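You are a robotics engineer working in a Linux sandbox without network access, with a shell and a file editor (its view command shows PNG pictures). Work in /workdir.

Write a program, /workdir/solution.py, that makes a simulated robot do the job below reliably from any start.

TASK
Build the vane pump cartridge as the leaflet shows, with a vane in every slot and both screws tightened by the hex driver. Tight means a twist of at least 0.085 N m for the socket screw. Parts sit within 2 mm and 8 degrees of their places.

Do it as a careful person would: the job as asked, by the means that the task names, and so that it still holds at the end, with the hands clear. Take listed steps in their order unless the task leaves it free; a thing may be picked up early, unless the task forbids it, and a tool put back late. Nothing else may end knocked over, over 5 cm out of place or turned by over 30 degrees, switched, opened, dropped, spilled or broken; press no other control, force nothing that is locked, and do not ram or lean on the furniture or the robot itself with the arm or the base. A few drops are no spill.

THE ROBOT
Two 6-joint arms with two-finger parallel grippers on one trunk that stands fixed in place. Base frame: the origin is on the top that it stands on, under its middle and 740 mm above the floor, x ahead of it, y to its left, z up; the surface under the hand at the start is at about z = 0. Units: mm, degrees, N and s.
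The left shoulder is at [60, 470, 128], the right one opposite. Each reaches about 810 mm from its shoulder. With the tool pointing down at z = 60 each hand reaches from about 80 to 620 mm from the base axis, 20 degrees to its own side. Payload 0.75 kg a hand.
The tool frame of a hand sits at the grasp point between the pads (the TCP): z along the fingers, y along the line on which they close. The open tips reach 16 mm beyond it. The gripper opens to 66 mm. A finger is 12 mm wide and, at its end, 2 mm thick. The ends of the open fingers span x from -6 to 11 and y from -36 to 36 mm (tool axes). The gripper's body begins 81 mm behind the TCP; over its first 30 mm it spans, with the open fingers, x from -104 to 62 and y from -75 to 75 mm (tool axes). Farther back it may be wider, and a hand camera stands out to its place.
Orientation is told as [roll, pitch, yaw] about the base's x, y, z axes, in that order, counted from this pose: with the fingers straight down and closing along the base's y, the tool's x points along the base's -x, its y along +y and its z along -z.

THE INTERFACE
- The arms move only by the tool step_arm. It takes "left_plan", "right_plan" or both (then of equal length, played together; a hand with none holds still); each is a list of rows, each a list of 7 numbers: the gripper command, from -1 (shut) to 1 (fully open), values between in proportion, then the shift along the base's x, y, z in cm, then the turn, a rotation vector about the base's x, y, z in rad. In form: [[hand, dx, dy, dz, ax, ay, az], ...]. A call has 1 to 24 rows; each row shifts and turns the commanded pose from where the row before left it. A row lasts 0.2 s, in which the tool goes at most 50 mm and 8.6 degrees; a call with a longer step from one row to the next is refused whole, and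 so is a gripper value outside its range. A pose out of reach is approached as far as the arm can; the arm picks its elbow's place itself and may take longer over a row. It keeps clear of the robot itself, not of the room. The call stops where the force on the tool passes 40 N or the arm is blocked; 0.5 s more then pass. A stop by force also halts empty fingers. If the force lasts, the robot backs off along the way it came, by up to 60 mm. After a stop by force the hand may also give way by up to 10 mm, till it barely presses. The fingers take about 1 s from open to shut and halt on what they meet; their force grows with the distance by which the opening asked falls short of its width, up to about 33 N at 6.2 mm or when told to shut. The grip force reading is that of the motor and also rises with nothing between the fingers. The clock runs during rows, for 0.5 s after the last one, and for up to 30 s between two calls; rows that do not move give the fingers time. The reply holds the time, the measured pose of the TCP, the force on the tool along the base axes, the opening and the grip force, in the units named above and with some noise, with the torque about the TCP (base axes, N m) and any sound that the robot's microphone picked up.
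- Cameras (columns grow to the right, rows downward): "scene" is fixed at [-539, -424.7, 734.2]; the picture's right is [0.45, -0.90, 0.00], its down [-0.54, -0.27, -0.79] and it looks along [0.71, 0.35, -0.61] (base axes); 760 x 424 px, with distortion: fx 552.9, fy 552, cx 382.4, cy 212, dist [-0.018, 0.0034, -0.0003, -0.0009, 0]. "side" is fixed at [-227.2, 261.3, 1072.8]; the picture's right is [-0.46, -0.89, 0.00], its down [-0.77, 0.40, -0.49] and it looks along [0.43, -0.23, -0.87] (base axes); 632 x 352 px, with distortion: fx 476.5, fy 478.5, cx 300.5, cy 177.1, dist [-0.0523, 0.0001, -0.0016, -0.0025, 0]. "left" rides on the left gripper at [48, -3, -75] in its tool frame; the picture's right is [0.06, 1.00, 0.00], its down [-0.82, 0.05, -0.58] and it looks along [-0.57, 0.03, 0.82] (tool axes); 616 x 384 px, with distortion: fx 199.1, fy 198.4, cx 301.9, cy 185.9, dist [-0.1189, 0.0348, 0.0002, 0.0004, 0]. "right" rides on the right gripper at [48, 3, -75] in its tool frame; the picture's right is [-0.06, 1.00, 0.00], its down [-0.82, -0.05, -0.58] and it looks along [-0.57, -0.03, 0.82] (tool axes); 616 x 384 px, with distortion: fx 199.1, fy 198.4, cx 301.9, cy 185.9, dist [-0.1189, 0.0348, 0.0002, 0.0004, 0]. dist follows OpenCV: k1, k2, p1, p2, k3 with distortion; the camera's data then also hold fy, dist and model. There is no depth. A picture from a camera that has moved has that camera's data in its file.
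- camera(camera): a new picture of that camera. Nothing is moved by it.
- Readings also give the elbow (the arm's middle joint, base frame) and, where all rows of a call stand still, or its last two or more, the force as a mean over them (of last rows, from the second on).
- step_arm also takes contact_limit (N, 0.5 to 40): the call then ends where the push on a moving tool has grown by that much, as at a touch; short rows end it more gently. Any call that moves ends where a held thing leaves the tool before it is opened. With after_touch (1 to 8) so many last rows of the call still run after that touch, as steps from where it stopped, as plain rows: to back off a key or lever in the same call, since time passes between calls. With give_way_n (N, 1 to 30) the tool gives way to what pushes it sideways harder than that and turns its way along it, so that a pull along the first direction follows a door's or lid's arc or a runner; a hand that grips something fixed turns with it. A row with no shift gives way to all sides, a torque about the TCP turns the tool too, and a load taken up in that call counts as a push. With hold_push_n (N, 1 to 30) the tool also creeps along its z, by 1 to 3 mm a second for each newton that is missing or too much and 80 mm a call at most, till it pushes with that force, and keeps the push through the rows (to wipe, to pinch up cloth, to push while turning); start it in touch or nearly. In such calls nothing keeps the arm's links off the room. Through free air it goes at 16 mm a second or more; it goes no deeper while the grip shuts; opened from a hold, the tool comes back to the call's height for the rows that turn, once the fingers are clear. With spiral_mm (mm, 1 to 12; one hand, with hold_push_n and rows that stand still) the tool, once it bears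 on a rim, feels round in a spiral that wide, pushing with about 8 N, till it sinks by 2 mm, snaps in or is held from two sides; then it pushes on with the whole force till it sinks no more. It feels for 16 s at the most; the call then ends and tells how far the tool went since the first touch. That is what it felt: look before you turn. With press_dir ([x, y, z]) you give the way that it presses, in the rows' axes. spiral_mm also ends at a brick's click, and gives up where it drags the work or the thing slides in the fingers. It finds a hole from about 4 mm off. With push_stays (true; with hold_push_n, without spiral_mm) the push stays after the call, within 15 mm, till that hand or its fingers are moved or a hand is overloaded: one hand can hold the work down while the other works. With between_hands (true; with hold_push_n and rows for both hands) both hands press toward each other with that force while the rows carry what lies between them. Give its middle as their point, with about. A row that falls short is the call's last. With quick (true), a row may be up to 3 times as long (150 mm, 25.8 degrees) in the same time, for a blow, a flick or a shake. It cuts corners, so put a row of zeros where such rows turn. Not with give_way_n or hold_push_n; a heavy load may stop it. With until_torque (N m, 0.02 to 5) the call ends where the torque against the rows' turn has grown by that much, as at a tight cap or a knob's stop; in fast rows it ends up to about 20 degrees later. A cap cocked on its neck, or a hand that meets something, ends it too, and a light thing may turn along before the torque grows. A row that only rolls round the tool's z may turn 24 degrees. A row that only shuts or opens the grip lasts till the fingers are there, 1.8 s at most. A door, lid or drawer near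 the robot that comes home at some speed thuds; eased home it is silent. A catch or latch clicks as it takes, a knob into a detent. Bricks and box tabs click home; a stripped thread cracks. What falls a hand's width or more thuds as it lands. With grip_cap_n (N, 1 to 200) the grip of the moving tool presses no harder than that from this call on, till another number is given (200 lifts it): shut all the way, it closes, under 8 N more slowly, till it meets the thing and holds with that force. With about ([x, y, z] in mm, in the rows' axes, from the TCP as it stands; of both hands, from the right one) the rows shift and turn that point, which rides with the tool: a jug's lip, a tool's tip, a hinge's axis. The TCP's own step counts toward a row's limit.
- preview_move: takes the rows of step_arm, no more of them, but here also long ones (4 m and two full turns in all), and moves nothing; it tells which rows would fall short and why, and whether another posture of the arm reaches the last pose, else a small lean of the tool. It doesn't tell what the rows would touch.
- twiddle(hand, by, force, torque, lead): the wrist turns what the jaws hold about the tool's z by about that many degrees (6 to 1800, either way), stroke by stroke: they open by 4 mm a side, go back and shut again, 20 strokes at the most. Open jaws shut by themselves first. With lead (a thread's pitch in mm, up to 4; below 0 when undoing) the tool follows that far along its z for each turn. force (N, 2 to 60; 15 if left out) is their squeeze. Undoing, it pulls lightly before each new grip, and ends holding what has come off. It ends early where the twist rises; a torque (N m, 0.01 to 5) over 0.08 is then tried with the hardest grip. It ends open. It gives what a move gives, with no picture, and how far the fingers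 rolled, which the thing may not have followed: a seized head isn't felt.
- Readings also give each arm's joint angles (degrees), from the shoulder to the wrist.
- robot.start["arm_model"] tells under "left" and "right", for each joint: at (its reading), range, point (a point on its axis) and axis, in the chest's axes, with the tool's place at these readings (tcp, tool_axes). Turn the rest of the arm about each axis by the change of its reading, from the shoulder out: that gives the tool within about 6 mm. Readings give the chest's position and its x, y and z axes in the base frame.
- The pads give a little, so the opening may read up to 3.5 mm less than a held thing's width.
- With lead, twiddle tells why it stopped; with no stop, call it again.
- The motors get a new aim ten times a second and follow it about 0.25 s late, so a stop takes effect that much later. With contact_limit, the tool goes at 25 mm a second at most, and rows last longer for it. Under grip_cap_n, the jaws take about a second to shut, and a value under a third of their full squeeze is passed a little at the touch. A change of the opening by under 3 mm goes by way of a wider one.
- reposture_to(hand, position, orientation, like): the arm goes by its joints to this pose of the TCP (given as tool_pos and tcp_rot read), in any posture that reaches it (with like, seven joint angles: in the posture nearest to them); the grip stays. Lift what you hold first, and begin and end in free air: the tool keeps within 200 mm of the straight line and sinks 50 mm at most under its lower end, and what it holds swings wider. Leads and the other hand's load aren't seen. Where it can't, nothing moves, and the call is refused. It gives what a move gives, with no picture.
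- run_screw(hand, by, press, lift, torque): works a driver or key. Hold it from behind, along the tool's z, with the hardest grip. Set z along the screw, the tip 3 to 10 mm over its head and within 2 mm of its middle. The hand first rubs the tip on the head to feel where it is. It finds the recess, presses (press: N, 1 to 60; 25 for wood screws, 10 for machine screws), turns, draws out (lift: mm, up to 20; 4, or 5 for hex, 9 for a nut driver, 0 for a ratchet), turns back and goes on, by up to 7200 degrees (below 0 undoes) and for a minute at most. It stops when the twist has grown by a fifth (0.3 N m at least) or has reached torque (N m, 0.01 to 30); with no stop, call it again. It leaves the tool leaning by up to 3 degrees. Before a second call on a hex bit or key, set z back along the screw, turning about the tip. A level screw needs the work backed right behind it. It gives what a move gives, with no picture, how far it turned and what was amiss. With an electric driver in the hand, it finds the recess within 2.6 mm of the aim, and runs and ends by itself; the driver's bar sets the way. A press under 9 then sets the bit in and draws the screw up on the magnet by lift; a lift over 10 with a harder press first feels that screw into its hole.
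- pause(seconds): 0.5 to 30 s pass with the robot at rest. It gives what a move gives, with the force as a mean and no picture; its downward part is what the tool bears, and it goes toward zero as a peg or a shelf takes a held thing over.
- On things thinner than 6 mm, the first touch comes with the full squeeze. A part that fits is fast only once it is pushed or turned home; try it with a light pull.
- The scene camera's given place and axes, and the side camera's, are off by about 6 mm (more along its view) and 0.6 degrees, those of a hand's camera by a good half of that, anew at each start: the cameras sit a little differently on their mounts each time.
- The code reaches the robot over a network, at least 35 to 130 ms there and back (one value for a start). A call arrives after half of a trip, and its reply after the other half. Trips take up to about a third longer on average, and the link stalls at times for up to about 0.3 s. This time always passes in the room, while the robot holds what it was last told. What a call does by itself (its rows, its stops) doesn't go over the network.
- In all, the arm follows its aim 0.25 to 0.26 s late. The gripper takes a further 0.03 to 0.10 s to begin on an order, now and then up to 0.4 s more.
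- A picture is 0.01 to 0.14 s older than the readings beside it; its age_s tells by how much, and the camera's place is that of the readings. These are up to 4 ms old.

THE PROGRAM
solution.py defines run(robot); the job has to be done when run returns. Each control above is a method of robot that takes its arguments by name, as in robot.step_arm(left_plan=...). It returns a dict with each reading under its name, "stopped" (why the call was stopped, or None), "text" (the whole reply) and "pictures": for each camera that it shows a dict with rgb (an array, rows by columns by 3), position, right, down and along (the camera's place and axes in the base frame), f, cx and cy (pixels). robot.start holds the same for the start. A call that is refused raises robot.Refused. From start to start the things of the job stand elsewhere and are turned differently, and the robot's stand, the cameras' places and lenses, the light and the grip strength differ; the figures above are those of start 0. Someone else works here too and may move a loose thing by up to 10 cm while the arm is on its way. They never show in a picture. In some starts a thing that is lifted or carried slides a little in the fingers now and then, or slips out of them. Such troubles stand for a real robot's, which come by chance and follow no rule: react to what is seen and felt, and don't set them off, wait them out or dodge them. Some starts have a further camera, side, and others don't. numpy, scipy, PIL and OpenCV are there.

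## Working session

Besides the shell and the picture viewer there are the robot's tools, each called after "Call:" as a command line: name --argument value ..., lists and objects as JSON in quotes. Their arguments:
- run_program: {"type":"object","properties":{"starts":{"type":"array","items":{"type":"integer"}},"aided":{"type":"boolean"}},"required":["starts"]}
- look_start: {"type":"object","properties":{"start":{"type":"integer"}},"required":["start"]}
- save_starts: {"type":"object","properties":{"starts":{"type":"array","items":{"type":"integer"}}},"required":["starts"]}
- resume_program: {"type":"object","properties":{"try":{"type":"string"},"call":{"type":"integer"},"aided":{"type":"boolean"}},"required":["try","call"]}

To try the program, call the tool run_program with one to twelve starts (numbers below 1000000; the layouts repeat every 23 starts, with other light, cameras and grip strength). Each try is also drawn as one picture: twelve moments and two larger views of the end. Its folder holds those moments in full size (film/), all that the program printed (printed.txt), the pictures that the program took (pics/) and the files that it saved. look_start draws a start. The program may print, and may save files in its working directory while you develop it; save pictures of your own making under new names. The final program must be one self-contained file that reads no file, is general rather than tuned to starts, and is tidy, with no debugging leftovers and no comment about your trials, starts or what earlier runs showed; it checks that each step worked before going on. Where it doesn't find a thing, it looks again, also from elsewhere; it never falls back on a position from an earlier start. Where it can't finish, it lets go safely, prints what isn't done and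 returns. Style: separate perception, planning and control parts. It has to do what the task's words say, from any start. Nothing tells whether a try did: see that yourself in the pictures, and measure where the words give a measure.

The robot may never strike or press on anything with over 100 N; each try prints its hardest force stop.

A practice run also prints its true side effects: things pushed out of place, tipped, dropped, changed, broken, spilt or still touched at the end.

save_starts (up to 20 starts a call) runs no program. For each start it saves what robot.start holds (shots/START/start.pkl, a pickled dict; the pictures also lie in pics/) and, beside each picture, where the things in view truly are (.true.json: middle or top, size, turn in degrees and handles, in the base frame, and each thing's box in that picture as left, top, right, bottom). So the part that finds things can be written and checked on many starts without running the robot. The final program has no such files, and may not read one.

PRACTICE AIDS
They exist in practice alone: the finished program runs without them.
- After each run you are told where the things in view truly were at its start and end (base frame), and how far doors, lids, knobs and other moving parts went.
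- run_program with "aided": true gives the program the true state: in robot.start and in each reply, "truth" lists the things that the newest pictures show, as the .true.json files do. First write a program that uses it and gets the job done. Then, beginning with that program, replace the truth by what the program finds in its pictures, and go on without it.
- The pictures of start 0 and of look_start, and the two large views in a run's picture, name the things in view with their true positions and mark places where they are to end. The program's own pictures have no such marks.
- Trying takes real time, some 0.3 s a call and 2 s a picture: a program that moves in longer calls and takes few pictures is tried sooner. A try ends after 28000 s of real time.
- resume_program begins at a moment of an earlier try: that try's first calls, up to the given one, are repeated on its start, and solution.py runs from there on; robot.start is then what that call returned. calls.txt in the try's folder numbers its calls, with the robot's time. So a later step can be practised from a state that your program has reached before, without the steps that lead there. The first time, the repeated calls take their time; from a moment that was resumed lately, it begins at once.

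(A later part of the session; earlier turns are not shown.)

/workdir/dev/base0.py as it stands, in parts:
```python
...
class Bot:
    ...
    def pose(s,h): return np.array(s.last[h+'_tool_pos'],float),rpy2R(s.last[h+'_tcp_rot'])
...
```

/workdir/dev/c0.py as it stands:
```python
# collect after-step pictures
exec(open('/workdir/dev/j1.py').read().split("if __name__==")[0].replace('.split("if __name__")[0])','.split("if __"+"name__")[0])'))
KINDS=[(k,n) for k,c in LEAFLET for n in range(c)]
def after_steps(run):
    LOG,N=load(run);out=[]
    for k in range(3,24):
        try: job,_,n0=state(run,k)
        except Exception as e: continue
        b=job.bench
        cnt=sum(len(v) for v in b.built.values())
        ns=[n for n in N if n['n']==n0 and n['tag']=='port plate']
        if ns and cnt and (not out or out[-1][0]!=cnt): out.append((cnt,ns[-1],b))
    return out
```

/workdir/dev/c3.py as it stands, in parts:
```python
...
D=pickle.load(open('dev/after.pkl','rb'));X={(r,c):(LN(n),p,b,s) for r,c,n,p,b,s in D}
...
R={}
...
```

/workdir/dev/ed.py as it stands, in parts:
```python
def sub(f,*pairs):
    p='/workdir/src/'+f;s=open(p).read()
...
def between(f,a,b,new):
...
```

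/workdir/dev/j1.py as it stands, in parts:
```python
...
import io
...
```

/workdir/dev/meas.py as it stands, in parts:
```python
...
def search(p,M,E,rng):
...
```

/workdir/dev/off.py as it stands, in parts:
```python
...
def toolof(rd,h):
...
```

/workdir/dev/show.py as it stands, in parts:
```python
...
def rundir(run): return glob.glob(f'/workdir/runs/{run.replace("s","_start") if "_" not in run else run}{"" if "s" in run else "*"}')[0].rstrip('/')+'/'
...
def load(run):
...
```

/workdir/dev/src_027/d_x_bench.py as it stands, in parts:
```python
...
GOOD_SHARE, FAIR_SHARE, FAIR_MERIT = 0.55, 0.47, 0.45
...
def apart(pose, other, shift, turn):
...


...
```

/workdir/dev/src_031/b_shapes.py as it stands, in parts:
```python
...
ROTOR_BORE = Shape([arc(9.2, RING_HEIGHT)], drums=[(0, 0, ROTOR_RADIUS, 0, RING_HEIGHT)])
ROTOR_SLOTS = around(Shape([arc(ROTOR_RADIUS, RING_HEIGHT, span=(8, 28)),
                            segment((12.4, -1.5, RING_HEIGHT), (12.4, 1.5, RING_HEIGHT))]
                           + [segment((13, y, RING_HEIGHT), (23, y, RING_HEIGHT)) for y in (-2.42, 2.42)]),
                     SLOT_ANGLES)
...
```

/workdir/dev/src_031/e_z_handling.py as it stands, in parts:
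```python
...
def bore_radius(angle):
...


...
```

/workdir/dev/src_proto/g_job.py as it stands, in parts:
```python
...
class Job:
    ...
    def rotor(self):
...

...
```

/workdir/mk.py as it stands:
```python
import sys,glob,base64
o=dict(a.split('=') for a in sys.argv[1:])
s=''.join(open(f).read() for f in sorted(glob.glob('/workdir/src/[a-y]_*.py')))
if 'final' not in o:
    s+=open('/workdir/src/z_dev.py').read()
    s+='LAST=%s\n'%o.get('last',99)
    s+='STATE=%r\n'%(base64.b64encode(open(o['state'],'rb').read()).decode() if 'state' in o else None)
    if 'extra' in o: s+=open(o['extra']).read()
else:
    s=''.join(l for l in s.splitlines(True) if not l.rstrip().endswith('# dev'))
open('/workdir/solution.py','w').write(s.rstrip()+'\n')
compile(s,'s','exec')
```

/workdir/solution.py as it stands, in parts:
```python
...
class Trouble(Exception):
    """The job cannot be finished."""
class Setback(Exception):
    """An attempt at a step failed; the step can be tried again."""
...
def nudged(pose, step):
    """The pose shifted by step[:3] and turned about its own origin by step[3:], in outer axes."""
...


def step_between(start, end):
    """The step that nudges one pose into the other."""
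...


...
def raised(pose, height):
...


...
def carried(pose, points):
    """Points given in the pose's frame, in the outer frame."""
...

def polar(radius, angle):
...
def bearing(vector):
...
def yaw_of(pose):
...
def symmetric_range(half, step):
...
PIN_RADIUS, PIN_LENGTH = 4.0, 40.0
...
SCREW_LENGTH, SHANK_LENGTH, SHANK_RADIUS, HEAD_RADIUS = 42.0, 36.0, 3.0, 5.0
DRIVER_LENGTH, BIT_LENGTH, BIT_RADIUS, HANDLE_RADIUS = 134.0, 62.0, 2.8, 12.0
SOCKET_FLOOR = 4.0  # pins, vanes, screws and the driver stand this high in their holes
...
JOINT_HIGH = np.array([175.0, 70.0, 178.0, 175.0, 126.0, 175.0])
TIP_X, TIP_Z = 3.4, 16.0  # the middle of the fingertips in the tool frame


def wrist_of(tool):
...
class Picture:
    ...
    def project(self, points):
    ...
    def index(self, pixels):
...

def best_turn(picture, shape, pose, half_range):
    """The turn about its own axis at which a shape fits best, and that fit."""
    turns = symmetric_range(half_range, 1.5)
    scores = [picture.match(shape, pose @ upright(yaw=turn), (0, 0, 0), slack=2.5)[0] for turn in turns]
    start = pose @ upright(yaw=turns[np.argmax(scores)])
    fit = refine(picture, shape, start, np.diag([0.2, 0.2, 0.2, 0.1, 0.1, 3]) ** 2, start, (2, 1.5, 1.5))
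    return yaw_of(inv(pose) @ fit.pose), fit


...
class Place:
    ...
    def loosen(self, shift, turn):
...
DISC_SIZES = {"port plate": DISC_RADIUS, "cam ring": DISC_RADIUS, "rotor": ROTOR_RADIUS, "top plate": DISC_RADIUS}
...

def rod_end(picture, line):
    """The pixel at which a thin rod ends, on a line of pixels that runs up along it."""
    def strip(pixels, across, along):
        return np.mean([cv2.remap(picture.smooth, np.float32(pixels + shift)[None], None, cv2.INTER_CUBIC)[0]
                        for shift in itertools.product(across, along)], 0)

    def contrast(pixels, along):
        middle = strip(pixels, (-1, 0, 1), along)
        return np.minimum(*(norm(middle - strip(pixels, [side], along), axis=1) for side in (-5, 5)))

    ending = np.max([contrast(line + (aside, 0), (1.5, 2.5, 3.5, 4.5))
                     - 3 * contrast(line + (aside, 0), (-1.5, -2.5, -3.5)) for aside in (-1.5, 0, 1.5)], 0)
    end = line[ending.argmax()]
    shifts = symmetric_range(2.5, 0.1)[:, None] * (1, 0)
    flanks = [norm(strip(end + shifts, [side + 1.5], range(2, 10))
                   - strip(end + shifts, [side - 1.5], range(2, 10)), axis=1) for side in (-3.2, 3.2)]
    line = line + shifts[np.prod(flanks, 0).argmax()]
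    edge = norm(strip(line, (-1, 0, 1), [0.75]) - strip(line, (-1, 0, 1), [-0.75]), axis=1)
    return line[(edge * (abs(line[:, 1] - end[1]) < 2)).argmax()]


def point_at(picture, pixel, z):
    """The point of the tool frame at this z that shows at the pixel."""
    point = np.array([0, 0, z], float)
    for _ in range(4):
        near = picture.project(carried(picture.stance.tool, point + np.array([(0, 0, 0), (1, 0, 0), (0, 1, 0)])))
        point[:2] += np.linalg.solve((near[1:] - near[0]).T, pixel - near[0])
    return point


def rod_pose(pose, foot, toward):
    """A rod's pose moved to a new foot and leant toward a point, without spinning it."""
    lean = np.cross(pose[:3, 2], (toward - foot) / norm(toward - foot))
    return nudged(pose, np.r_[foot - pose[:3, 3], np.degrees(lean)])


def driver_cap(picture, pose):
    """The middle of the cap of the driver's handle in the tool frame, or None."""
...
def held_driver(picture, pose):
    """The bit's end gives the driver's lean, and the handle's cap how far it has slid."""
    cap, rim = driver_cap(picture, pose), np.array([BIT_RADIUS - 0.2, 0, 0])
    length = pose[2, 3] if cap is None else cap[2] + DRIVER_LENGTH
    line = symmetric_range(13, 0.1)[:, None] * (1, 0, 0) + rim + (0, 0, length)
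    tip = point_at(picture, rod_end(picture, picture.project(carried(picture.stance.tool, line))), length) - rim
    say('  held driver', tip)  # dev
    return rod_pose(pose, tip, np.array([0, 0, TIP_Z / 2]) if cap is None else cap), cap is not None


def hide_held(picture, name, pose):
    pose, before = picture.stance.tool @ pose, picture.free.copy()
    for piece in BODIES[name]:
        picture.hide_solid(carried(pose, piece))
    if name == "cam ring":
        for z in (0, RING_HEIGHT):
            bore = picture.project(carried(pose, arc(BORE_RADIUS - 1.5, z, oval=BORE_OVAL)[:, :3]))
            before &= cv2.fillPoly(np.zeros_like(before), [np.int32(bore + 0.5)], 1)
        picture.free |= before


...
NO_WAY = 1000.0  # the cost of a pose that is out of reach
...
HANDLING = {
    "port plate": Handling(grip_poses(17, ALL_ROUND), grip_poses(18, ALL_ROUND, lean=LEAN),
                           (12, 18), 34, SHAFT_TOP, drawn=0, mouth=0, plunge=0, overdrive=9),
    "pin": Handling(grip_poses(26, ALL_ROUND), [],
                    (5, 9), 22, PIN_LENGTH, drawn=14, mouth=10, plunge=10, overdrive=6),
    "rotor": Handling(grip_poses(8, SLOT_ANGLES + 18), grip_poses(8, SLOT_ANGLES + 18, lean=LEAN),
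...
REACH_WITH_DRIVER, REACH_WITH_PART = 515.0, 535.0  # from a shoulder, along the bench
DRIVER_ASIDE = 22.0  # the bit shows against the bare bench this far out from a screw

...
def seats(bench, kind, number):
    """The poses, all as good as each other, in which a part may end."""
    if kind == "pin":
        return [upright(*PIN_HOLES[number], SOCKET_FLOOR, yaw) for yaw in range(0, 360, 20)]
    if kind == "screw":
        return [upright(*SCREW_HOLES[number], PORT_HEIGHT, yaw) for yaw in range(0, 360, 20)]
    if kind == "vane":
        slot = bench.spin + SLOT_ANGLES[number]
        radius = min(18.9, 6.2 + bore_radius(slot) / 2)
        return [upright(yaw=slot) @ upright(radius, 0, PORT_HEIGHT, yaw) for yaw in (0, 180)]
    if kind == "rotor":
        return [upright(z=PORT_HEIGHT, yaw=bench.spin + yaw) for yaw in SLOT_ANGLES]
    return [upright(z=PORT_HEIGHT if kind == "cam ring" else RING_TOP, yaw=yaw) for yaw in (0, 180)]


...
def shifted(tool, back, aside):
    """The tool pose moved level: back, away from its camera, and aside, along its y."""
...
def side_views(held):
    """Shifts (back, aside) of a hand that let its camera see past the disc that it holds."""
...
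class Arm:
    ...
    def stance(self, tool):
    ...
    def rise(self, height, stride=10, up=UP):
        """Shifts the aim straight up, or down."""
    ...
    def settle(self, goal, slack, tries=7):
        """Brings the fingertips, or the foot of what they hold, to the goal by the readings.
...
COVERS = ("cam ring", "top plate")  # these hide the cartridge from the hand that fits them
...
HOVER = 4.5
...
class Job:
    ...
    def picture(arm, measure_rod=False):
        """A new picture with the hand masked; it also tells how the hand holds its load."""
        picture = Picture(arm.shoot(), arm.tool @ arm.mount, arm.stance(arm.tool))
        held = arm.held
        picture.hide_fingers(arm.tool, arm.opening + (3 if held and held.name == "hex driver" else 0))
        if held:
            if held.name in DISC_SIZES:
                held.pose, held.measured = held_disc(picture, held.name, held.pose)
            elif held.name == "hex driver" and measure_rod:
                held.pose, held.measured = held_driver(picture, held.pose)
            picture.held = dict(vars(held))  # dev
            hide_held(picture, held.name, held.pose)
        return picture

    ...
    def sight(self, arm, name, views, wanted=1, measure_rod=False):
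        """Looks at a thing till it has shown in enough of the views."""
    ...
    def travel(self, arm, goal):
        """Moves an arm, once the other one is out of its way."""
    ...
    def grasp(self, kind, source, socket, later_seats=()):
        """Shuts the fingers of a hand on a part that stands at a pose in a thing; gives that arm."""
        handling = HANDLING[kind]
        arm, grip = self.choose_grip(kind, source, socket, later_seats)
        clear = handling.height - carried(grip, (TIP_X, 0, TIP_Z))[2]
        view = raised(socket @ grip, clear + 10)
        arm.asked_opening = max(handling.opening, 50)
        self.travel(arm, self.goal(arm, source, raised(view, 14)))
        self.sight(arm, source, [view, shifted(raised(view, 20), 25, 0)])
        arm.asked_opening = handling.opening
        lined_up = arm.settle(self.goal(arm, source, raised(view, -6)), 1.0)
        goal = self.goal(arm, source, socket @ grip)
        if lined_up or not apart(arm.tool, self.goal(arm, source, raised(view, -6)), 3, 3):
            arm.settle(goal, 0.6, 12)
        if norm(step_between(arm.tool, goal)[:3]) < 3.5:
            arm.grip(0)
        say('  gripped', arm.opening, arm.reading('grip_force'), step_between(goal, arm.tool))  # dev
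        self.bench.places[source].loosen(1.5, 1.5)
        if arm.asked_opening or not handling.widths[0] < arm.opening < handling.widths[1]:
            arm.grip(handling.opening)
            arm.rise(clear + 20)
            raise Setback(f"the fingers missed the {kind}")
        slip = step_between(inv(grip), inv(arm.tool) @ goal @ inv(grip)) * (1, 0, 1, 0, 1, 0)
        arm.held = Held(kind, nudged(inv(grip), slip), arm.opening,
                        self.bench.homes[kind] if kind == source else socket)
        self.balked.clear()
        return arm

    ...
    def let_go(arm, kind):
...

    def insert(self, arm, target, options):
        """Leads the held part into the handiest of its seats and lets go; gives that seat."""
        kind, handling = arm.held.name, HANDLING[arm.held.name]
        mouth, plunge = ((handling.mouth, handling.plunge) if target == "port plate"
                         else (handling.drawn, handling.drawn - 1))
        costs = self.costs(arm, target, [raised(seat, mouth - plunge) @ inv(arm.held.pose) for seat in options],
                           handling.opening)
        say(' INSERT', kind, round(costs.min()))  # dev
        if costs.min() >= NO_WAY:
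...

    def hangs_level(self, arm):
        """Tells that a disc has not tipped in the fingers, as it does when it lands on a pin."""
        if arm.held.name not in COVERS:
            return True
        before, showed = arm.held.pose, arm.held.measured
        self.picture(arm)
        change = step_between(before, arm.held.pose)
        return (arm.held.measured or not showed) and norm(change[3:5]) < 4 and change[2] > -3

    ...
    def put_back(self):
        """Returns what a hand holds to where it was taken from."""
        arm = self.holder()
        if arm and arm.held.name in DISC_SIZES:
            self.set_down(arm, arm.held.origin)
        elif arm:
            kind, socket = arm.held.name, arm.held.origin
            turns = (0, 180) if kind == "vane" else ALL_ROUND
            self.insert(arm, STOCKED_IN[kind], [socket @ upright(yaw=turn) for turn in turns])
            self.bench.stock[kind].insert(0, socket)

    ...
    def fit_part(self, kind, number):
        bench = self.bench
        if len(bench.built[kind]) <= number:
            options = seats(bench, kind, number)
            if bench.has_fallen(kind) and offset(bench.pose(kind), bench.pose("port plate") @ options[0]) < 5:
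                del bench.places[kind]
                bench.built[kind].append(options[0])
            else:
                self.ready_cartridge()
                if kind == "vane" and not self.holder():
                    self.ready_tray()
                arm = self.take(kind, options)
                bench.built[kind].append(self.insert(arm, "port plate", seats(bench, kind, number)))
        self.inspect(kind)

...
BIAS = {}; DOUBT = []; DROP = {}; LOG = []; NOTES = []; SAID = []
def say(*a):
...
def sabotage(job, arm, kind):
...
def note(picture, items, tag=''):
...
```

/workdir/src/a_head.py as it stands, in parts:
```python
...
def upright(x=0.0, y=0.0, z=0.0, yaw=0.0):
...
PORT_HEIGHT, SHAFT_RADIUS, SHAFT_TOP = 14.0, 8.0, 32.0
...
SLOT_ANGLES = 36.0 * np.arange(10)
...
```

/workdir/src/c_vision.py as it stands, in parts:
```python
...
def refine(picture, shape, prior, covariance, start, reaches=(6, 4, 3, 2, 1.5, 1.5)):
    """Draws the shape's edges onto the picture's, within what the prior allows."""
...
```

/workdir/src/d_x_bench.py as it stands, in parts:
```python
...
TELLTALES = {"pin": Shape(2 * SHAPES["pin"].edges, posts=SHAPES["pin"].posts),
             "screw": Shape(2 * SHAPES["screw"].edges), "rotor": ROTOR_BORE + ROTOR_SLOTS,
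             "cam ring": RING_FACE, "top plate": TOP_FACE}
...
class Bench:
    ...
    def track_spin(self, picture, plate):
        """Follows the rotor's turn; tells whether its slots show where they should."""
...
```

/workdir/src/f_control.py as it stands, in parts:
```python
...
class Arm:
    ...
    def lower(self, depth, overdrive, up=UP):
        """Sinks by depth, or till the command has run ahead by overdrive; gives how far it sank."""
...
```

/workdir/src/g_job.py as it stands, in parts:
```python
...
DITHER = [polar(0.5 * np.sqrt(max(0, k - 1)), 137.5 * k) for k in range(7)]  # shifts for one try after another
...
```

```bash
cd /workdir && cat > dev/m8.py <<'E'
exec(open('/workdir/dev/c0.py').read());VERB=0
import re
from multiprocessing import Pool
def one(run):
    out=[]
    LOG,N=load(run);R={e[0]:e for e in LOG};L=open(rundir(run)+'said.txt').read().splitlines();st=0;spin=0
    for i,l in enumerate(L):
        m=re.search(r'== step (\d+)',l)
        if m: st=int(m[1]);tr=0
        if ' spin ' in l: spin=float(l.split()[2])
        if 7<=st<=16 and 'lowered' in l and 'ettled' in L[i-1].lower():
            n0,n1=int(L[i-1].split()[0]),int(l.split()[0]);miss='MISSED' in L[i+1]
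            side='left' if 'left_plan' in R[n1][2] else 'right'
            ns=[n for n in N if n['n']<n0 and n['tag']=='port plate'][-1]
            if not ns['held']: continue
            hp=ns['held']['pose'];pic=ns['pic'];plate=ns['items'][0][1]
            V=[toolof(R[n][3],side)@hp for n in range(n0,n1+1)]
            start=plate@upright(z=PORT_HEIGHT,yaw=spin)
            fit=refine(pic,ROTOR_BORE+ROTOR_SLOTS,start,np.diag([.8,.8,.2,.1,.1,3])**2,start,(3,2,1.5,1.5))
            e=np.array(re.search(r'\[(.*)\]',L[i-1])[1].split(),float)
            slot=SLOT_ANGLES[st-7];rad=min(18.9,6.2+bore_radius(spin+slot)/2)
            loc=upright(yaw=slot)@upright(rad,0,20);ax=ns['tool'][:3,:3].T
            goal=V[0][:3,3]+e[:3]-np.r_[DITHER[min(tr,6)],0];tr+=1
            out.append(dict(run=run,n=n0,st=st,miss=miss,side=side,hover=V[0][:3,3],first=V[1][:3,3],last=V[-1][:3,3],ax=ax,goal=goal,old=(start@loc)[:3,3],new=(fit.pose@loc)[:3,3],share=fit.share,shift=ax@(fit.pose-start)[:3,3],up=plate[:3,2]))
    return out
runs=[d.split('/')[-1] for d in sorted(glob.glob('/workdir/runs/03[125]_start*')) if glob.glob(d+'/log.pkl')]
with Pool(4) as p: O=sum(p.map(one,runs),[])
pickle.dump(O,open('/workdir/dev/vanes.pkl','wb'))
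E
time python3 dev/m8.py; cat > dev/m9.py <<'E'
import pickle,numpy as np
np.set_printoptions(suppress=True,precision=2,linewidth=200)
O=pickle.load(open('/workdir/dev/vanes.pkl','rb'));M=np.array([o['miss'] for o in O]);print(len(O),M.sum())
for at in ('first','last'):
  for k in ('goal','old','new'):
    d=np.array([o['ax']@(o[at]-o[k]) for o in O])
    print(at,k,'ok mean',d[~M].mean(0),'sd',d[~M].std(0),'y pct',np.percentile(d[~M,1],[1,5,50,95,99]))
    if at=='first': print('   miss y',np.sort(d[M,1]).round(1))
s=np.array([o['shift'] for o in O]);print('shift',s.mean(0),s.std(0),'miss',s[M].mean(0))
for o in O:
    if o['miss']: print(o['run'][:3],o['run'][9:],o['n'],o['st'],o['side'][0],*[(o['ax']@(o['first']-o[k]))[:2] for k in('goal','old','new')],round(o['share'],2))
E
python3 dev/m9.py
```

```text
393 33
first goal ok mean [-0.02  0.01  5.66] sd [0.52 0.49 0.67] y pct [-1.06 -0.78  0.02  0.78  1.09]
   miss y [-1.  -0.9 -0.8 -0.8 -0.8 -0.8 -0.8 -0.7 -0.7 -0.6 -0.6 -0.6 -0.6 -0.5 -0.5 -0.5 -0.4 -0.3 -0.3 -0.3 -0.2 -0.2 -0.2 -0.  -0.   0.1  0.2  0.3  0.3  0.4  0.6  1.   1.4]
first old ok mean [-0.09 -0.28  1.1 ] sd [0.77 1.36 0.93] y pct [-5.32 -2.4  -0.05  1.26  2.66]
   miss y [-2.2 -2.  -2.  -1.9 -1.3 -1.3 -1.3 -1.1 -1.1 -1.  -0.9 -0.9 -0.7 -0.7 -0.7 -0.7 -0.7 -0.6 -0.6 -0.6 -0.5 -0.4 -0.4 -0.3 -0.3 -0.3 -0.1  0.3  0.5  0.7  1.4  1.4  1.7]
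first new ok mean [-0.18 -0.27  0.92] sd [0.91 1.41 0.93] y pct [-5.52 -2.32 -0.1   1.53  2.56]
   miss y [-3.  -2.7 -2.7 -2.3 -2.2 -2.  -2.  -1.7 -1.7 -1.7 -1.6 -1.6 -1.5 -1.3 -1.3 -1.1 -0.8 -0.7 -0.6 -0.5 -0.5 -0.4 -0.4 -0.4 -0.3 -0.3 -0.1  0.1  0.8  0.8  1.8  1.9  2.8]
last goal ok mean [ 0.02 -0.07 14.23] sd [0.79 0.74 0.52] y pct [-1.81 -1.4  -0.08  1.08  1.41]
last old ok mean [-0.05 -0.36  9.67] sd [1.07 1.62 0.82] y pct [-6.51 -2.83 -0.24  1.7   2.82]
last new ok mean [-0.14 -0.36  9.49] sd [1.21 1.66 0.83] y pct [-6.53 -2.78 -0.24  1.88  2.58]
shift [0.08 0.01 0.17] [0.37 0.41 0.11] miss [-0.04  0.17  0.08]
031 34 388 15 l [ 0.27 -0.57] [-0.08 -0.41] [ 0.12 -1.69] 0.49
031 34 399 15 l [ 0.35 -0.94] [ 0.13 -2.17] [ 0.24 -2.73] 0.39
031 34 412 15 l [-0.17 -0.48] [-0.43 -1.33] [-0.38 -1.64] 0.4
031 37 466 14 r [-0.98 -0.8 ] [-0.97 -1.14] [-0.81 -1.33] 0.62
031 38 275 9 r [0.49 0.59] [0.54 0.48] [0.16 0.11] 0.64
031 38 376 12 r [ 0.92 -0.81] [ 1.05 -1.33] [ 1.61 -2.21] 0.67
031 38 390 12 r [-0.5 -0.6] [-0.39 -1.14] [ 0.15 -1.95] 0.63
031 40 300 12 r [-0.69 -0.39] [-1.06 -0.72] [-1.72 -0.65] 0.67
031 40 378 15 r [ 0.52 -0.83] [ 0.52 -2.03] [ 0.01 -1.33] 0.57
031 41 383 16 l [ 0.84 -0.24] [1.47 0.29] [ 2.02 -0.44] 0.6
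031 45 340 14 l [-0.71 -0.16] [-1.06 -0.33] [-1.06 -0.38] 0.54
032 23 423 14 r [-1.38 -0.78] [-1.34 -0.72] [-1.37 -0.81] 0.74
032 23 436 14 r [-0.45 -0.53] [-0.44 -0.38] [-0.34 -0.33] 0.61
032 29 334 12 r [0.64 0.26] [ 0.72 -0.58] [ 1.08 -0.48] 0.4
032 29 342 12 r [ 1.81 -0.58] [ 1.92 -0.72] [ 2.4  -1.49] 0.66
032 31 356 15 r [-0.3  -0.32] [-0.14 -0.51] [ 0.05 -0.26] 0.58
032 32 258 10 r [-0.4 -0.7] [-0.39 -0.27] [-0.49 -1.62] 0.58
032 32 293 11 r [ 0.15 -0.83] [ 0.06 -0.92] [ 0.18 -1.74] 0.61
032 32 331 12 r [ 0.39 -0.6 ] [ 0.27 -0.6 ] [ 0.65 -1.12] 0.61
032 37 360 12 r [-0.97  0.31] [-1.05 -0.05] [-1.6   0.79] 0.69
032 37 375 12 r [-0.89 -0.34] [-0.91 -0.9 ] [-1.39 -0.55] 0.73
032 37 404 12 r [ 0.87 -0.53] [-0.16 -0.71] [-0.43 -0.44] 0.66
035 43 289 11 r [0.03 1.4 ] [0.27 1.37] [-0.04  2.82] 0.76
035 43 297 11 r [-0.59  0.36] [-0.43  1.68] [-0.68  1.89] 0.7
035 49 417 15 l [ 0.05 -0.17] [-0.2  -0.65] [-0.41 -0.56] 0.71
035 49 430 15 l [-0.48  0.05] [-0.57 -0.25] [-0.9  -0.14] 0.71
035 59 349 11 r [-0.08  0.16] [0.08 0.65] [0.35 0.77] 0.67
035 61 277 11 r [ 0.55 -0.25] [ 0.73 -1.35] [ 0.93 -2.26] 0.6
035 61 286 11 r [ 0.21 -0.01] [ 0.33 -0.71] [ 0.48 -1.99] 0.65
035 61 296 11 r [ 0.35 -0.01] [ 0.42 -1.03] [ 0.77 -1.66] 0.63
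035 61 304 11 r [ 0.98 -0.98] [ 1.09 -1.96] [ 1.38 -2.97] 0.62
035 61 312 11 r [-0.88 -0.72] [-0.76 -1.87] [-0.54 -2.68] 0.64
035 66 310 11 r [0.47 0.96] [0.68 1.44] [0.62 1.78] 0.8
real	0m5.367s
user	0m9.555s
sys	0m0.755s
```

```bash
cd /workdir && cat > dev/m9.py <<'E'
import pickle,numpy as np
from scipy.optimize import minimize
from scipy.stats import norm as G
np.set_printoptions(suppress=True,precision=2,linewidth=200)
O=pickle.load(open('/workdir/dev/vanes.pkl','rb'))
f=lambda a,b:np.array([(o['ax']@(o[a]-o[b]))[1] for o in O])
big=abs(f('goal','old'))>2
for o,b,v in zip(O,big,f('goal','old')):
    if b: print(o['run'],o['n'],o['st'],round(v,1),end=' | ')
O=[o for o,b in zip(O,big) if not b];M=np.array([o['miss'] for o in O]);print(len(O),M.sum())
A,B,C=f('first','goal'),f('goal','old'),f('old','new');print(A.std(),B.mean(),B.std(),C.mean(),C.std())
def nll(p,use):
    e=A+use[0]*p[0]*B+use[1]*p[1]*C+use[2]*p[2];ok=G.cdf((p[3]-e)/abs(p[4]))-G.cdf((-p[3]-e)/abs(p[4]));ok=np.clip(ok,1e-3,1-1e-3)
    return -np.log(np.where(M,1-ok,ok)).sum()
for use in [(0,0,0),(0,0,1),(1,0,1),(0,1,1),(1,1,1),(1,1,0)]:
    r=minimize(nll,[.5,.5,0,1.5,.7],args=(use,),method='Nelder-Mead',options=dict(maxiter=4000));print(use,round(r.fun,1),r.x)
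E
python3 dev/m9.py; cat src/d_belief.py
```

```text
031_start26 185 8 -3.8 | 031_start26 297 13 -3.5 | 031_start34 197 8 2.2 | 031_start35 220 8 -4.9 | 031_start35 356 13 -4.3 | 031_start37 444 13 -2.4 | 031_start38 421 13 -2.2 | 031_start40 204 8 -4.7 | 031_start40 336 13 -5.6 | 031_start41 202 8 -3.8 | 031_start41 315 13 -3.1 | 031_start45 320 13 2.1 | 032_start23 389 13 -2.0 | 032_start28 220 8 2.7 | 032_start28 323 13 2.7 | 032_start37 251 8 -2.3 | 032_start37 441 13 -2.3 | 032_start40 226 8 -5.6 | 032_start40 345 13 -6.1 | 032_start41 214 8 -4.0 | 032_start41 334 13 -3.2 | 035_start27 346 13 3.8 | 035_start49 216 8 -2.7 | 035_start49 344 12 -3.5 | 035_start49 366 13 -3.5 | 035_start58 241 8 -4.4 | 035_start58 353 13 -3.6 | 366 33
0.49765150309441236 -0.12948451608364725 0.6127910836088385 -0.021863656163399095 0.44282628808553043
(0, 0, 0) 108.2 [ 0.33  0.53 -0.    1.96  1.04]
(0, 0, 1) 102.1 [33.21  8.54 -0.46  1.91  0.9 ]
(1, 0, 1) 101.4 [ 0.23 41.36 -0.43  1.98  0.92]
(0, 1, 1) 92.5 [10.73  0.96 -0.42  2.1   0.94]
(1, 1, 1) 91.4 [ 0.32  1.05 -0.4   2.24  0.98]
(1, 1, 0) 95.5 [ 0.35  1.21 -0.    2.3   1.09]
# ============================================================================
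# PERCEPTION: WHERE THINGS LIE BY AN ARM'S READINGS
# ============================================================================

JOINT_ERROR = np.array([1.1, 0.7, 0.9, 1.5, 2.0, 2.5])  # lasting offsets of the joints' readings
JOINT_WANDER = np.array([0.08, 0.2, 0.25, 0.25, 0.3, 0.3])  # offsets that change with the posture
POSTURE_SCALE = np.array([40.0, 20.0, 30.0, 25.0, 30.0, 120.0])
TOOL_ERROR = np.array([1.0, 1.0, 1.0, 0.6, 0.6, 0.6])
JOINT_PLAY = np.array([0.04, 0.06, 0.08, 0.22, 0.22, 0.15])  # offsets that change with each long move
LOAD_ERROR = np.array([0.02, 0.3, 0.4, 0.3, 0.4, 0.05])  # further offsets under a heavy part
SIGHTING_NOISE = np.array([0.12, 0.12, 0.25, 0.2, 0.2, 0.12])


@dataclass(eq=False)
class Place:
    """A thing's rough pose; doubt is the variance of its position and of its turn so far.

    It stands flat on the bench, unless it has fallen.
    """
    pose: np.ndarray
    doubt: np.ndarray = field(default_factory=lambda: np.square([15.0, 6.0]))
    fallen: bool = False

    def loosen(self, shift, turn):
        self.doubt = self.doubt + np.square([shift, turn])


@dataclass
class Stance:
    """An arm at a pose, the heavy part that it holds, and the count of its long moves."""
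    side: str
    tool: np.ndarray
    load: str
    visit: int


class Sighting:
    """A place as an arm in some stance reads it; with no stance, the place itself."""

    def __init__(self, stance, place):
        self.stance, self.place, self.doubt = stance, place, place.doubt
        if stance:
            tool, point = stance.tool, place.pose[:3, 3]
            self.angles = joint_angles(stance.side, tool)
            self.by_joint = joint_jacobian(stance.side, tool, point)
            self.by_tool = TOOL_ERROR * np.c_[np.vstack([tool[:3, :3], np.zeros((3, 3))]),
                                              by_turns(tool[:3, 3], tool[:3, :3].T, point)]

    def covariance(self, other):
        result, mine, theirs = np.zeros((6, 6)), self.stance, other.stance
        if mine and theirs and mine.side == theirs.side:
            alike = np.exp(-0.5 * np.sum(((self.angles - other.angles) / POSTURE_SCALE) ** 2))
            same_load = mine.load is not None and mine.load == theirs.load
            variance = (JOINT_ERROR ** 2 + alike * JOINT_WANDER ** 2 + same_load * LOAD_ERROR ** 2
                        + (mine.visit == theirs.visit) * JOINT_PLAY ** 2)
            result += (self.by_joint * variance) @ other.by_joint.T + self.by_tool @ other.by_tool.T
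        if self.place is other.place:
            variance = np.repeat(np.minimum(self.doubt, other.doubt), 3)
            if not self.place.fallen:
                variance[2:5] = 0.1, 0.02, 0.02
            result += np.diag(variance)
        return result


class Belief:
    """A Gaussian process over all sightings: the arms' errors and the things' places together."""

    def __init__(self):
        self.sightings = []
        self.factor = np.zeros((0, 0))  # Cholesky factor of the sightings' covariance
        self.whitened = np.zeros(0)

    def _condition(self, sighting):
        links = np.zeros((0, 6))
        if self.sightings:
            cross = np.vstack([old.covariance(sighting) for old in self.sightings])
            links = solve_triangular(self.factor, cross, lower=True, check_finite=False)
        return links, links.T @ self.whitened, sighting.covariance(sighting) - links.T @ links

    def expect(self, sighting):
        """The thing's pose as that arm reads it in that posture, and the covariance of it."""
        _, mean, covariance = self._condition(sighting)
        return nudged(sighting.place.pose, mean), covariance + np.diag(SIGHTING_NOISE ** 2)

    def learn(self, sighting, fit):
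        links, mean, covariance = self._condition(sighting)
        surprise = step_between(sighting.place.pose, fit.pose) + fit.step - mean
        corner = np.linalg.cholesky(covariance + np.diag(SIGHTING_NOISE ** 2) + inv(fit.weight))
        self.factor = np.block([[self.factor, np.zeros_like(links)], [links.T, corner]])
        self.whitened = np.r_[self.whitened, solve_triangular(corner, surprise, lower=True)]
        self.sightings.append(sighting)
```

```bash
cd /workdir && python3 - <<'E'
s=open('dev/m8.py').read()
s=s.replace("            goal=V[0]","""            n2=[n for n in N if n['n']<n0 and n['tag']=='port plate'][-2];p2=n2['items'][0][1];s2=p2@upright(z=PORT_HEIGHT,yaw=spin)
            f2=refine(n2['pic'],ROTOR_BORE+ROTOR_SLOTS,s2,np.diag([.8,.8,.2,.1,.1,3])**2,s2,(3,2,1.5,1.5))
            if tr==0: spin0=spins[0]
            goal=V[0]""").replace("old=(start@loc)[:3,3]","old=(plate@upright(z=PORT_HEIGHT,yaw=spin0)@loc)[:3,3],prev=(plate@inv(p2)@f2.pose@loc)[:3,3],tr=tr").replace("if m: st=int(m[1]);tr=0","if m: st=int(m[1]);tr=0;spins=[spin]")
open('dev/m8.py','w').write(s)
s=open('dev/m9.py').read()
s=s.replace("    if b: print","    if 0: print").replace("def nll","D=f('old','prev');print(D.std(),np.corrcoef(C,D)[0,1],(C-D).mean(),(C-D).std())\ndef nll").replace("+use[2]*p[2]","+use[2]*p[2]+use[3]*p[5]*D").replace("[(0,0,0),(0,0,1),(1,0,1),(0,1,1),(1,1,1),(1,1,0)]","[(0,0,1,0),(0,1,1,0),(0,0,1,1),(0,1,1,1),(1,1,1,1)]").replace("1.5,.7]","1.5,.7,.5]")
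open('dev/m9.py','w').write(s)
E
python3 dev/m8.py; python3 dev/m9.py; grep -n "spin" src/*.py
```

```text
367 33
0.49809109240453486 -0.12716872941754195 0.5457593300297325 -0.0381182720222912 0.5368507966086566
0.5023581094124621 0.8101229250310045 -0.0441574609902027 0.3218791004376261
(0, 0, 1, 0) 102.3 [-12.74   0.16  -0.46   1.91   0.9   40.45]
(0, 1, 1, 0) 92.8 [16.53  0.88 -0.31  2.09  0.95 16.48]
(0, 0, 1, 1) 89.2 [-13.03  11.19  -0.22   2.32   1.05   1.41]
(0, 1, 1, 1) 88.6 [-50.13  -0.42  -0.23   2.2    0.98   1.72]
(1, 1, 1, 1) 88.6 [ 0.05 -0.43 -0.24  2.24  0.99  1.74]
src/d_w_held.py:54:    """A rod's pose moved to a new foot and leant toward a point, without spinning it."""
src/d_x_bench.py:38:        self.spin = 0.0  # the rotor's turn on the port plate
src/d_x_bench.py:145:    def track_spin(self, picture, plate):
src/d_x_bench.py:147:        turn, fit = best_turn(picture, ROTOR_SLOTS, plate @ upright(z=PORT_HEIGHT, yaw=self.spin), 18)
src/d_x_bench.py:148:        say('  spin', round(self.spin + turn, 1), fit.hits, fit.shown)  # dev
src/d_x_bench.py:150:            self.spin += turn
src/e_z_handling.py:71:        slot = bench.spin + SLOT_ANGLES[number]
src/e_z_handling.py:75:        return [upright(z=PORT_HEIGHT, yaw=bench.spin + yaw) for yaw in SLOT_ANGLES]
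src/g_job.py:57:            self.bench.track_spin(picture, fit.pose)
```

```bash
cd /workdir && cp -r src dev/src_035 && cat dev/ed.py && cat > /tmp/e1.py <<'E'
exec(open('/workdir/dev/ed.py').read())
sub('c_vision','''def best_turn(picture, shape, pose, half_range):
    """The turn about its own axis at which a shape fits best, and that fit."""''','''def fit_on_shaft(picture, shape, pose, half_range):
    """The best fit of a shape that turns, with some play, about its own axis."""''',
'''    fit = refine(picture, shape, start, np.diag([0.2, 0.2, 0.2, 0.1, 0.1, 3]) ** 2, start, (2, 1.5, 1.5))
    return yaw_of(inv(pose) @ fit.pose), fit
''','''    return refine(picture, shape, start, np.diag([0.8, 0.8, 0.2, 0.1, 0.1, 3]) ** 2, start, (3, 2, 1.5, 1.5))
''')
sub('d_x_bench','''        self.spin = 0.0  # the rotor's turn on the port plate''','''        self.rotor = upright(z=PORT_HEIGHT)  # its pose on the port plate''')
s=open('/workdir/src/d_x_bench.py').read()
s=s[:s.index('    def track_spin')]+'''    def track_rotor(self, picture, plate, trust):
        """Follows the rotor's turn and its play on the shaft."""
        centred = plate @ upright(z=PORT_HEIGHT, yaw=yaw_of(self.rotor))
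        fit = fit_on_shaft(picture, TELLTALES["rotor"], centred, 18)
        if fit.share > GOOD_SHARE:
            change = step_between(self.rotor, inv(plate) @ fit.pose) * (1, 1, 0, 0, 0, 1)
            self.rotor = nudged(self.rotor, trust * change)
        say('  spin', round(yaw_of(self.rotor), 1), fit.hits, fit.shown, self.rotor[:2, 3])  # dev


'''
open('/workdir/src/d_x_bench.py','w').write(s)
sub('e_z_handling','''        slot = bench.spin + SLOT_ANGLES[number]
        radius = min(18.9, 6.2 + bore_radius(slot) / 2)
        return [upright(yaw=slot) @ upright(radius, 0, PORT_HEIGHT, yaw) for yaw in (0, 180)]
''','''        slot = bench.rotor @ upright(yaw=SLOT_ANGLES[number])
        to_ring = bore_radius(yaw_of(slot)) - slot[:2, 0] @ slot[:2, 3]
        return [slot @ upright(min(18.9, 6.2 + to_ring / 2), yaw=yaw) for yaw in (0, 180)]
''','yaw=bench.spin + yaw) for','yaw=yaw) for')
sub('a_head','''TIP_X, TIP_Z = 3.4, 16.0  # the middle of the fingertips in the tool frame
''','''TIP_X, TIP_Z = 3.4, 16.0  # the middle of the fingertips in the tool frame
SQUEEZE_SHIFT = np.array([0, -0.3, 0, 0, 0, 0])  # one finger gives more than the other
''')
between('d_w_held','def rod_end(','def point_at','''def rod_end(picture, line, half_width):
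    """The pixel at which a thin rod ends, on a line of pixels that runs up along it."""
    def strip(pixels, across, along):
        return np.mean([cv2.remap(picture.smooth, np.float32(pixels + shift)[None], None, cv2.INTER_CUBIC)[0]
                        for shift in itertools.product(across, along)], 0)

    def contrast(pixels, along):
        middle = strip(pixels, (-1, 0, 1), along)
        return np.minimum(*(norm(middle - strip(pixels, [sign * (half_width + 1.8)], along), axis=1)
                            for sign in (-1, 1)))

    ending = np.max([contrast(line + (aside, 0), (1.5, 2.5, 3.5, 4.5))
                     - 3 * contrast(line + (aside, 0), (-1.5, -2.5, -3.5)) for aside in (-1.5, 0, 1.5)], 0)
    end = line[ending.argmax()]
    shifts = symmetric_range(0.8 * half_width, 0.1)[:, None] * (1, 0)
    flanks = [norm(strip(end + shifts, [side + 1.5], range(2, 10))
                   - strip(end + shifts, [side - 1.5], range(2, 10)), axis=1) for side in (-half_width, half_width)]
    line = line + shifts[np.prod(flanks, 0).argmax()]
    edge = norm(strip(line, (-1, 0, 1), [0.75]) - strip(line, (-1, 0, 1), [-0.75]), axis=1)
    return line[(edge * (abs(line[:, 1] - end[1]) < 2)).argmax()]


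''')
sub('d_w_held','''def rod_pose(''','''def rod_tip(picture, radius, guess):
    """The middle of a held rod's free end, sought in the tool frame at the z of a guess."""
    tool, rim = picture.stance.tool, np.array([radius - 0.2, 0, 0])
    line = picture.project(carried(tool, symmetric_range(13, 0.1)[:, None] * (1, 0, 0) + rim + guess))
    middle, flank = picture.project(carried(tool, np.array([(0, 0, 0), (0, radius, 0)]) + guess))
    return point_at(picture, rod_end(picture, line, norm(flank - middle)), guess[2]) - rim


def rod_pose(''')
between('d_w_held','    cap, rim = driver_cap','    say(\'  held driver','''    cap = driver_cap(picture, pose)
    tip = rod_tip(picture, BIT_RADIUS, (0, 0, pose[2, 3] if cap is None else cap[2] + DRIVER_LENGTH))
''')
sub('d_w_held','''def hide_held(''','''def held_screw(picture, pose):
    """A screw that has been pushed swings about its head."""
    head = carried(pose, (0, 0, (SHANK_LENGTH + SCREW_LENGTH) / 2))
    tip = rod_tip(picture, SHANK_RADIUS, (head[0], *pose[1:3, 3]))
    say('  held screw', pose[:3, 3], tip)  # dev
    return rod_pose(pose, tip, head), True


RODS = {"hex driver": held_driver, "screw": held_screw}


def hide_held(''')
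sub('g_job','''            elif held.name == "hex driver" and measure_rod:
                held.pose, held.measured = held_driver(picture, held.pose)''','''            elif measure_rod:
                held.pose, held.measured = RODS[held.name](picture, held.pose)''',
'''self.bench.track_spin(picture, fit.pose)''','''self.bench.track_rotor(picture, fit.pose, 0.4 if arm.held else 1.0)''',
'''nudged(inv(grip), slip), arm''','''nudged(inv(grip), slip + SQUEEZE_SHIFT), arm''')
between('g_job','    def insert(self','    def hangs_level','''    def insert(self, arm, target, find_seats):
        """Leads the held part into the handiest of its seats and lets go; gives that seat."""
        kind, handling = arm.held.name, HANDLING[arm.held.name]
        mouth, plunge = ((handling.mouth, handling.plunge) if target == "port plate"
                         else (handling.drawn, handling.drawn - 1))
        ends = [raised(seat, mouth - plunge) @ inv(arm.held.pose) for seat in find_seats()]
        costs = self.costs(arm, target, ends, handling.opening)
        say(' INSERT', kind, round(costs.min()))  # dev
        if costs.min() >= NO_WAY:
            raise Trouble(f"the place for the {kind} is out of reach")

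        def seat():
            return find_seats()[costs.argmin()]

        def above(height, back=0.0, aside=0.0):
            return shifted(raised(seat(), mouth + height) @ inv(arm.held.pose), back, aside)

        lookout = max(20, SOCKET_FLOOR + PIN_LENGTH + 6 - seat()[2, 3] - mouth)  # clear of the pins and the hub
        self.travel(arm, self.goal(arm, target, above(lookout + 6)))
        sabotage(self, arm, kind)  # dev
        for misses, shift in enumerate(DITHER):
            if kind in COVERS:
                self.sight(arm, target, [above(24, *way) for way in side_views(arm.held.pose)], wanted=2)
                arm.settle(self.goal(arm, target, above(18)), 2.5, 3)
            else:
                if kind == "hex driver":
                    self.sight(arm, target, [above(lookout, 20)], measure_rod=True)
                elif kind == "screw" and misses:
                    self.sight(arm, target, shank_views(seat(), above(lookout)), measure_rod=True)
                elif not misses:
                    self.sight(arm, target, [above(lookout), above(lookout, 40)])
                self.sight(arm, target, [above(10), above(lookout, 40)])
            goal = upright(*shift) @ self.goal(arm, target, above(HOVER))
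            goal = upright(*(BIAS[kind].pop(0) if BIAS.get(kind) else (0, 0))) @ goal  # dev
            self.bench.places[target].loosen(1.5, 2)
            if self.lead_in(arm, goal, plunge):
                self.let_go(arm, kind)
                return seat()
            if kind in DISC_SIZES and arm.held.is_awry:
                break
        if kind in DISC_SIZES:
            self.put_back()
        raise Setback(f"the {kind} does not go in")

    def lead_in(self, arm, goal, plunge):
        """Hovers at the goal and sinks; tells whether the held part went in, and backs off if not."""
        part, overdrive = goal @ arm.held.pose, HANDLING[arm.held.name].overdrive
        lined_up = arm.settle(goal, 0.45, 14) or not apart(part, arm.tool @ arm.held.pose, 1.5, 2)
        way, hover = arm.tool[2, 3] - goal[2, 3] + HOVER + plunge, arm.aim
        if lined_up and arm.lower(way, overdrive, part[:3, 2]) > way - 3 and self.hangs_level(arm):
            return True
        say('  MISSED', arm.held.name, lined_up)  # dev
        note(self.picture(arm), [], 'missed')  # dev
        arm.rise(hover[2, 3] + 20 - arm.aim[2, 3])
        return False

''')
sub('g_job','STOCKED_IN[kind], [socket @ upright(yaw=turn) for turn in turns])','STOCKED_IN[kind], lambda: [socket @ upright(yaw=turn) for turn in turns])',
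'"port plate", seats(bench, kind, number)))','"port plate", partial(seats, bench, kind, number)))')
E
python3 /tmp/e1.py && cat > dev/x20.py <<'E'
def BEFORE(job): BIAS['screw']=[(3,0),(0,3),(-3,0)]
E
python3 mk.py last=20 state=runs/035_start27/state18.bin extra=dev/x20.py && python3 -c "import ast;ast.parse(open('/workdir/solution.py').read())"; grep -h "== step 18" runs/035_start{27,59,57,66}/said.txt
```

```text
def sub(f,*pairs):
    p='/workdir/src/'+f;s=open(p).read()
    for a,b in zip(pairs[::2],pairs[1::2]):
        assert s.count(a)==1,(s.count(a),a)
        s=s.replace(a,b)
    open(p,'w').write(s)
def between(f,a,b,new):
    p='/workdir/src/'+f;s=open(p).read();assert s.count(a)==1,(s.count(a),a)
    i=s.index(a);j=s.index(b,i+1) if b else len(s)
    open(p,'w').write(s[:i]+new+s[j:])
 472 == step 18 fit screw 1 of 2 t 741.3
 559 == step 18 fit screw 1 of 2 t 862.1
 450 == step 18 fit screw 1 of 2 t 703.9
 479 == step 18 fit screw 1 of 2 t 777.7Traceback (most recent call last):
  File "/tmp/e1.py", line 2, in <module>
    sub('c_vision','''def best_turn(picture, shape, pose, half_range):
    ~~~^^^^^^^^^^^^^^^^^^^^^^^^^^^^^^^^^^^^^^^^^^^^^^^^^^^^^^^^^^^^^^^
        """The turn about its own axis at which a shape fits best, and that fit."""''','''def fit_on_shaft(picture, shape, pose, half_range):
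        ^^^^^^^^^^^^^^^^^^^^^^^^^^^^^^^^^^^^^^^^^^^^^^^^^^^^^^^^^^^^^^^^^^^^^^^^^^^^^^^^^^^^^^^^^^^^^^^^^^^^^^^^^^^^^^^^^^^^^^^^^^^^^^^^^^^^^
    ...<3 lines>...
    ''','''    return refine(picture, shape, start, np.diag([0.8, 0.8, 0.2, 0.1, 0.1, 3]) ** 2, start, (3, 2, 1.5, 1.5))
    ^^^^^^^^^^^^^^^^^^^^^^^^^^^^^^^^^^^^^^^^^^^^^^^^^^^^^^^^^^^^^^^^^^^^^^^^^^^^^^^^^^^^^^^^^^^^^^^^^^^^^^^^^^^^^^^^^^^^
    ''')
    ^^^^
  File "<string>", line 2, in sub
FileNotFoundError: [Errno 2] No such file or directory: '/workdir/src/c_vision'
Traceback (most recent call last):
  File "/workdir/mk.py", line 8, in <module>
    if 'extra' in o: s+=open(o['extra']).read()
                        ~~~~^^^^^^^^^^^^
FileNotFoundError: [Errno 2] No such file or directory: 'dev/x20.py'
```

Call:
resume_program --try "035_start27" --call 472 --aided true

```text
start 27: the program ran to its end; ended at 845 s after 49 calls; force stops 0; side effects: none; picture: runs/036_start27/film.png
truly, at the start (base frame, mm): port plate middle [116.0, 28.0, 16.0], turned -19.0 degrees; cam ring middle [270.0, 189.0, 10.0], turned -176.0 degrees; slotted rotor middle [120.0, 275.0, 10.0], turned -79.0 degrees; top plate middle [-5.0, 235.0, 12.0], turned -87.0 degrees; vane middle [5.0, -159.0, 14.0], turned 23.0 degrees; vane middle [18.0, -191.0, 14.0], turned 23.0 degrees; vane middle [31.0, -222.0, 14.0], turned 23.0 degrees; vane middle [44.0, -253.0, 14.0], turned 23.0 degrees; vane middle [57.0, -285.0, 14.0], turned 23.0 degrees; vane middle [43.0, -143.0, 14.0], turned 23.0 degrees; vane middle [56.0, -175.0, 14.0], turned 23.0 degrees; vane middle [70.0, -206.0, 14.0], turned 23.0 degrees; vane middle [83.0, -237.0, 14.0], turned 23.0 degrees; vane middle [96.0, -269.0, 14.0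], turned 23.0 degrees; locating pin middle [187.0, -86.0, 24.0], turned -83.0 degrees; locating pin middle [192.0, -123.0, 24.0], turned -83.0 degrees
truly, at the end (base frame, mm): port plate middle [117.0, 31.0, 16.0], turned 53.0 degrees; cam ring middle [117.0, 31.0, 24.0], turned -127.0 degrees; slotted rotor middle [117.0, 31.0, 24.0], turned -93.0 degrees; top plate middle [117.0, 32.0, 46.0], turned -126.0 degrees; locating pin middle [112.0, 65.0, 24.0], turned -7.0 degrees; locating pin middle [122.0, -2.0, 24.0], turned 139.0 degrees; socket screw middle [197.0, -162.0, 25.0], turned -83.0 degrees; socket screw middle [201.0, -200.0, 25.0], turned -83.0 degrees; hex driver middle [208.0, -256.0, 71.0], turned -83.0 degrees; screw block middle [198.0, -171.0, 17.0], turned -83.0 degrees; vane block middle [62.0, -215.0, 5.0], turned -66.0 degrees; lid middle [550.0, -450.0, 153.0], turned -85.0 degrees; penetrating oil can middle [550.0, -450.0, 81.0], turned -85.0 degrees; leaflet middle [445.0, 155.0, 133.0], turned -88.0 degrees
FAILED 1 find the parts 49 Trouble('the port plate is nowhere to be seen')
real 113 cpu 48
```

```bash
cd /workdir && sed -i "s#p='/workdir/src/'+f;#p='/workdir/src/'+f.replace('.py','')+'.py';#" dev/ed.py && cat >> /tmp/e1.py <<'E'
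sub('e_z_handling','''def press_points(''','''def shank_views(seat, tool):
    """Tool poses beside a screw's seat in which the held screw shows against the bare bench."""
    return [shifted(upright(*polar(ROD_ASIDE, bearing(seat[:, 3]) + turn)) @ tool, -12, 0) for turn in (0, 35, -35)]


def press_points(''','DRIVER_ASIDE = 22.0  # the bit shows against the bare bench this far out from a screw','ROD_ASIDE = 22.0  # a held rod shows against the bare bench this far out from a screw\'s hole')
E
python3 /tmp/e1.py && sed -i 's/DRIVER_ASIDE/ROD_ASIDE/g' src/*.py && cat > dev/x20.py <<'E'
def BEFORE(job): BIAS['screw']=[(3,0),(0,3),(-3,0)]
E
python3 mk.py last=20 state=runs/035_start27/state18.bin extra=dev/x20.py && python3 -c "import ast;ast.parse(open('/workdir/solution.py').read());print('ok')"
```

```text
ok
```

Call:
resume_program --try "035_start27" --call 472 --aided true

```text
start 27: the program ran to its end; ended at 768 s after 13 calls; force stops 0; side effects: wv screw0 is still touched; picture: runs/037_start27/film.png
truly, at the start (base frame, mm): port plate middle [116.0, 28.0, 16.0], turned -19.0 degrees; cam ring middle [270.0, 189.0, 10.0], turned -176.0 degrees; slotted rotor middle [120.0, 275.0, 10.0], turned -79.0 degrees; top plate middle [-5.0, 235.0, 12.0], turned -87.0 degrees; vane middle [5.0, -159.0, 14.0], turned 23.0 degrees; vane middle [18.0, -191.0, 14.0], turned 23.0 degrees; vane middle [31.0, -222.0, 14.0], turned 23.0 degrees; vane middle [44.0, -253.0, 14.0], turned 23.0 degrees; vane middle [57.0, -285.0, 14.0], turned 23.0 degrees; vane middle [43.0, -143.0, 14.0], turned 23.0 degrees; vane middle [56.0, -175.0, 14.0], turned 23.0 degrees; vane middle [70.0, -206.0, 14.0], turned 23.0 degrees; vane middle [83.0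, -237.0, 14.0], turned 23.0 degrees; vane middle [96.0, -269.0, 14.0], turned 23.0 degrees; locating pin middle [187.0, -86.0, 24.0], turned -83.0 degrees; locating pin middle [192.0, -123.0, 24.0], turned -83.0 degrees
truly, at the end (base frame, mm): port plate middle [117.0, 31.0, 16.0], turned 53.0 degrees; cam ring middle [117.0, 31.0, 24.0], turned -127.0 degrees; slotted rotor middle [117.0, 31.0, 24.0], turned -93.0 degrees; top plate middle [117.0, 32.0, 46.0], turned -126.0 degrees; locating pin middle [112.0, 65.0, 24.0], turned -7.0 degrees; locating pin middle [122.0, -2.0, 24.0], turned 139.0 degrees; socket screw middle [100.0, 28.0, 84.0], turned -167.0 degrees; socket screw middle [201.0, -200.0, 25.0], turned -83.0 degrees; screw block middle [198.0, -171.0, 17.0], turned -83.0 degrees; vane block middle [62.0, -215.0, 5.0], turned -66.0 degrees; hex driver middle [208.0, -256.0, 71.0], turned -83.0 degrees; leaflet middle [445.0, 155.0, 133.0], turned -88.0 degrees
FAILED 18 fit screw 1 of 2 485 NameError("name 'best_turn' is not defined")
real 17 cpu 0
```

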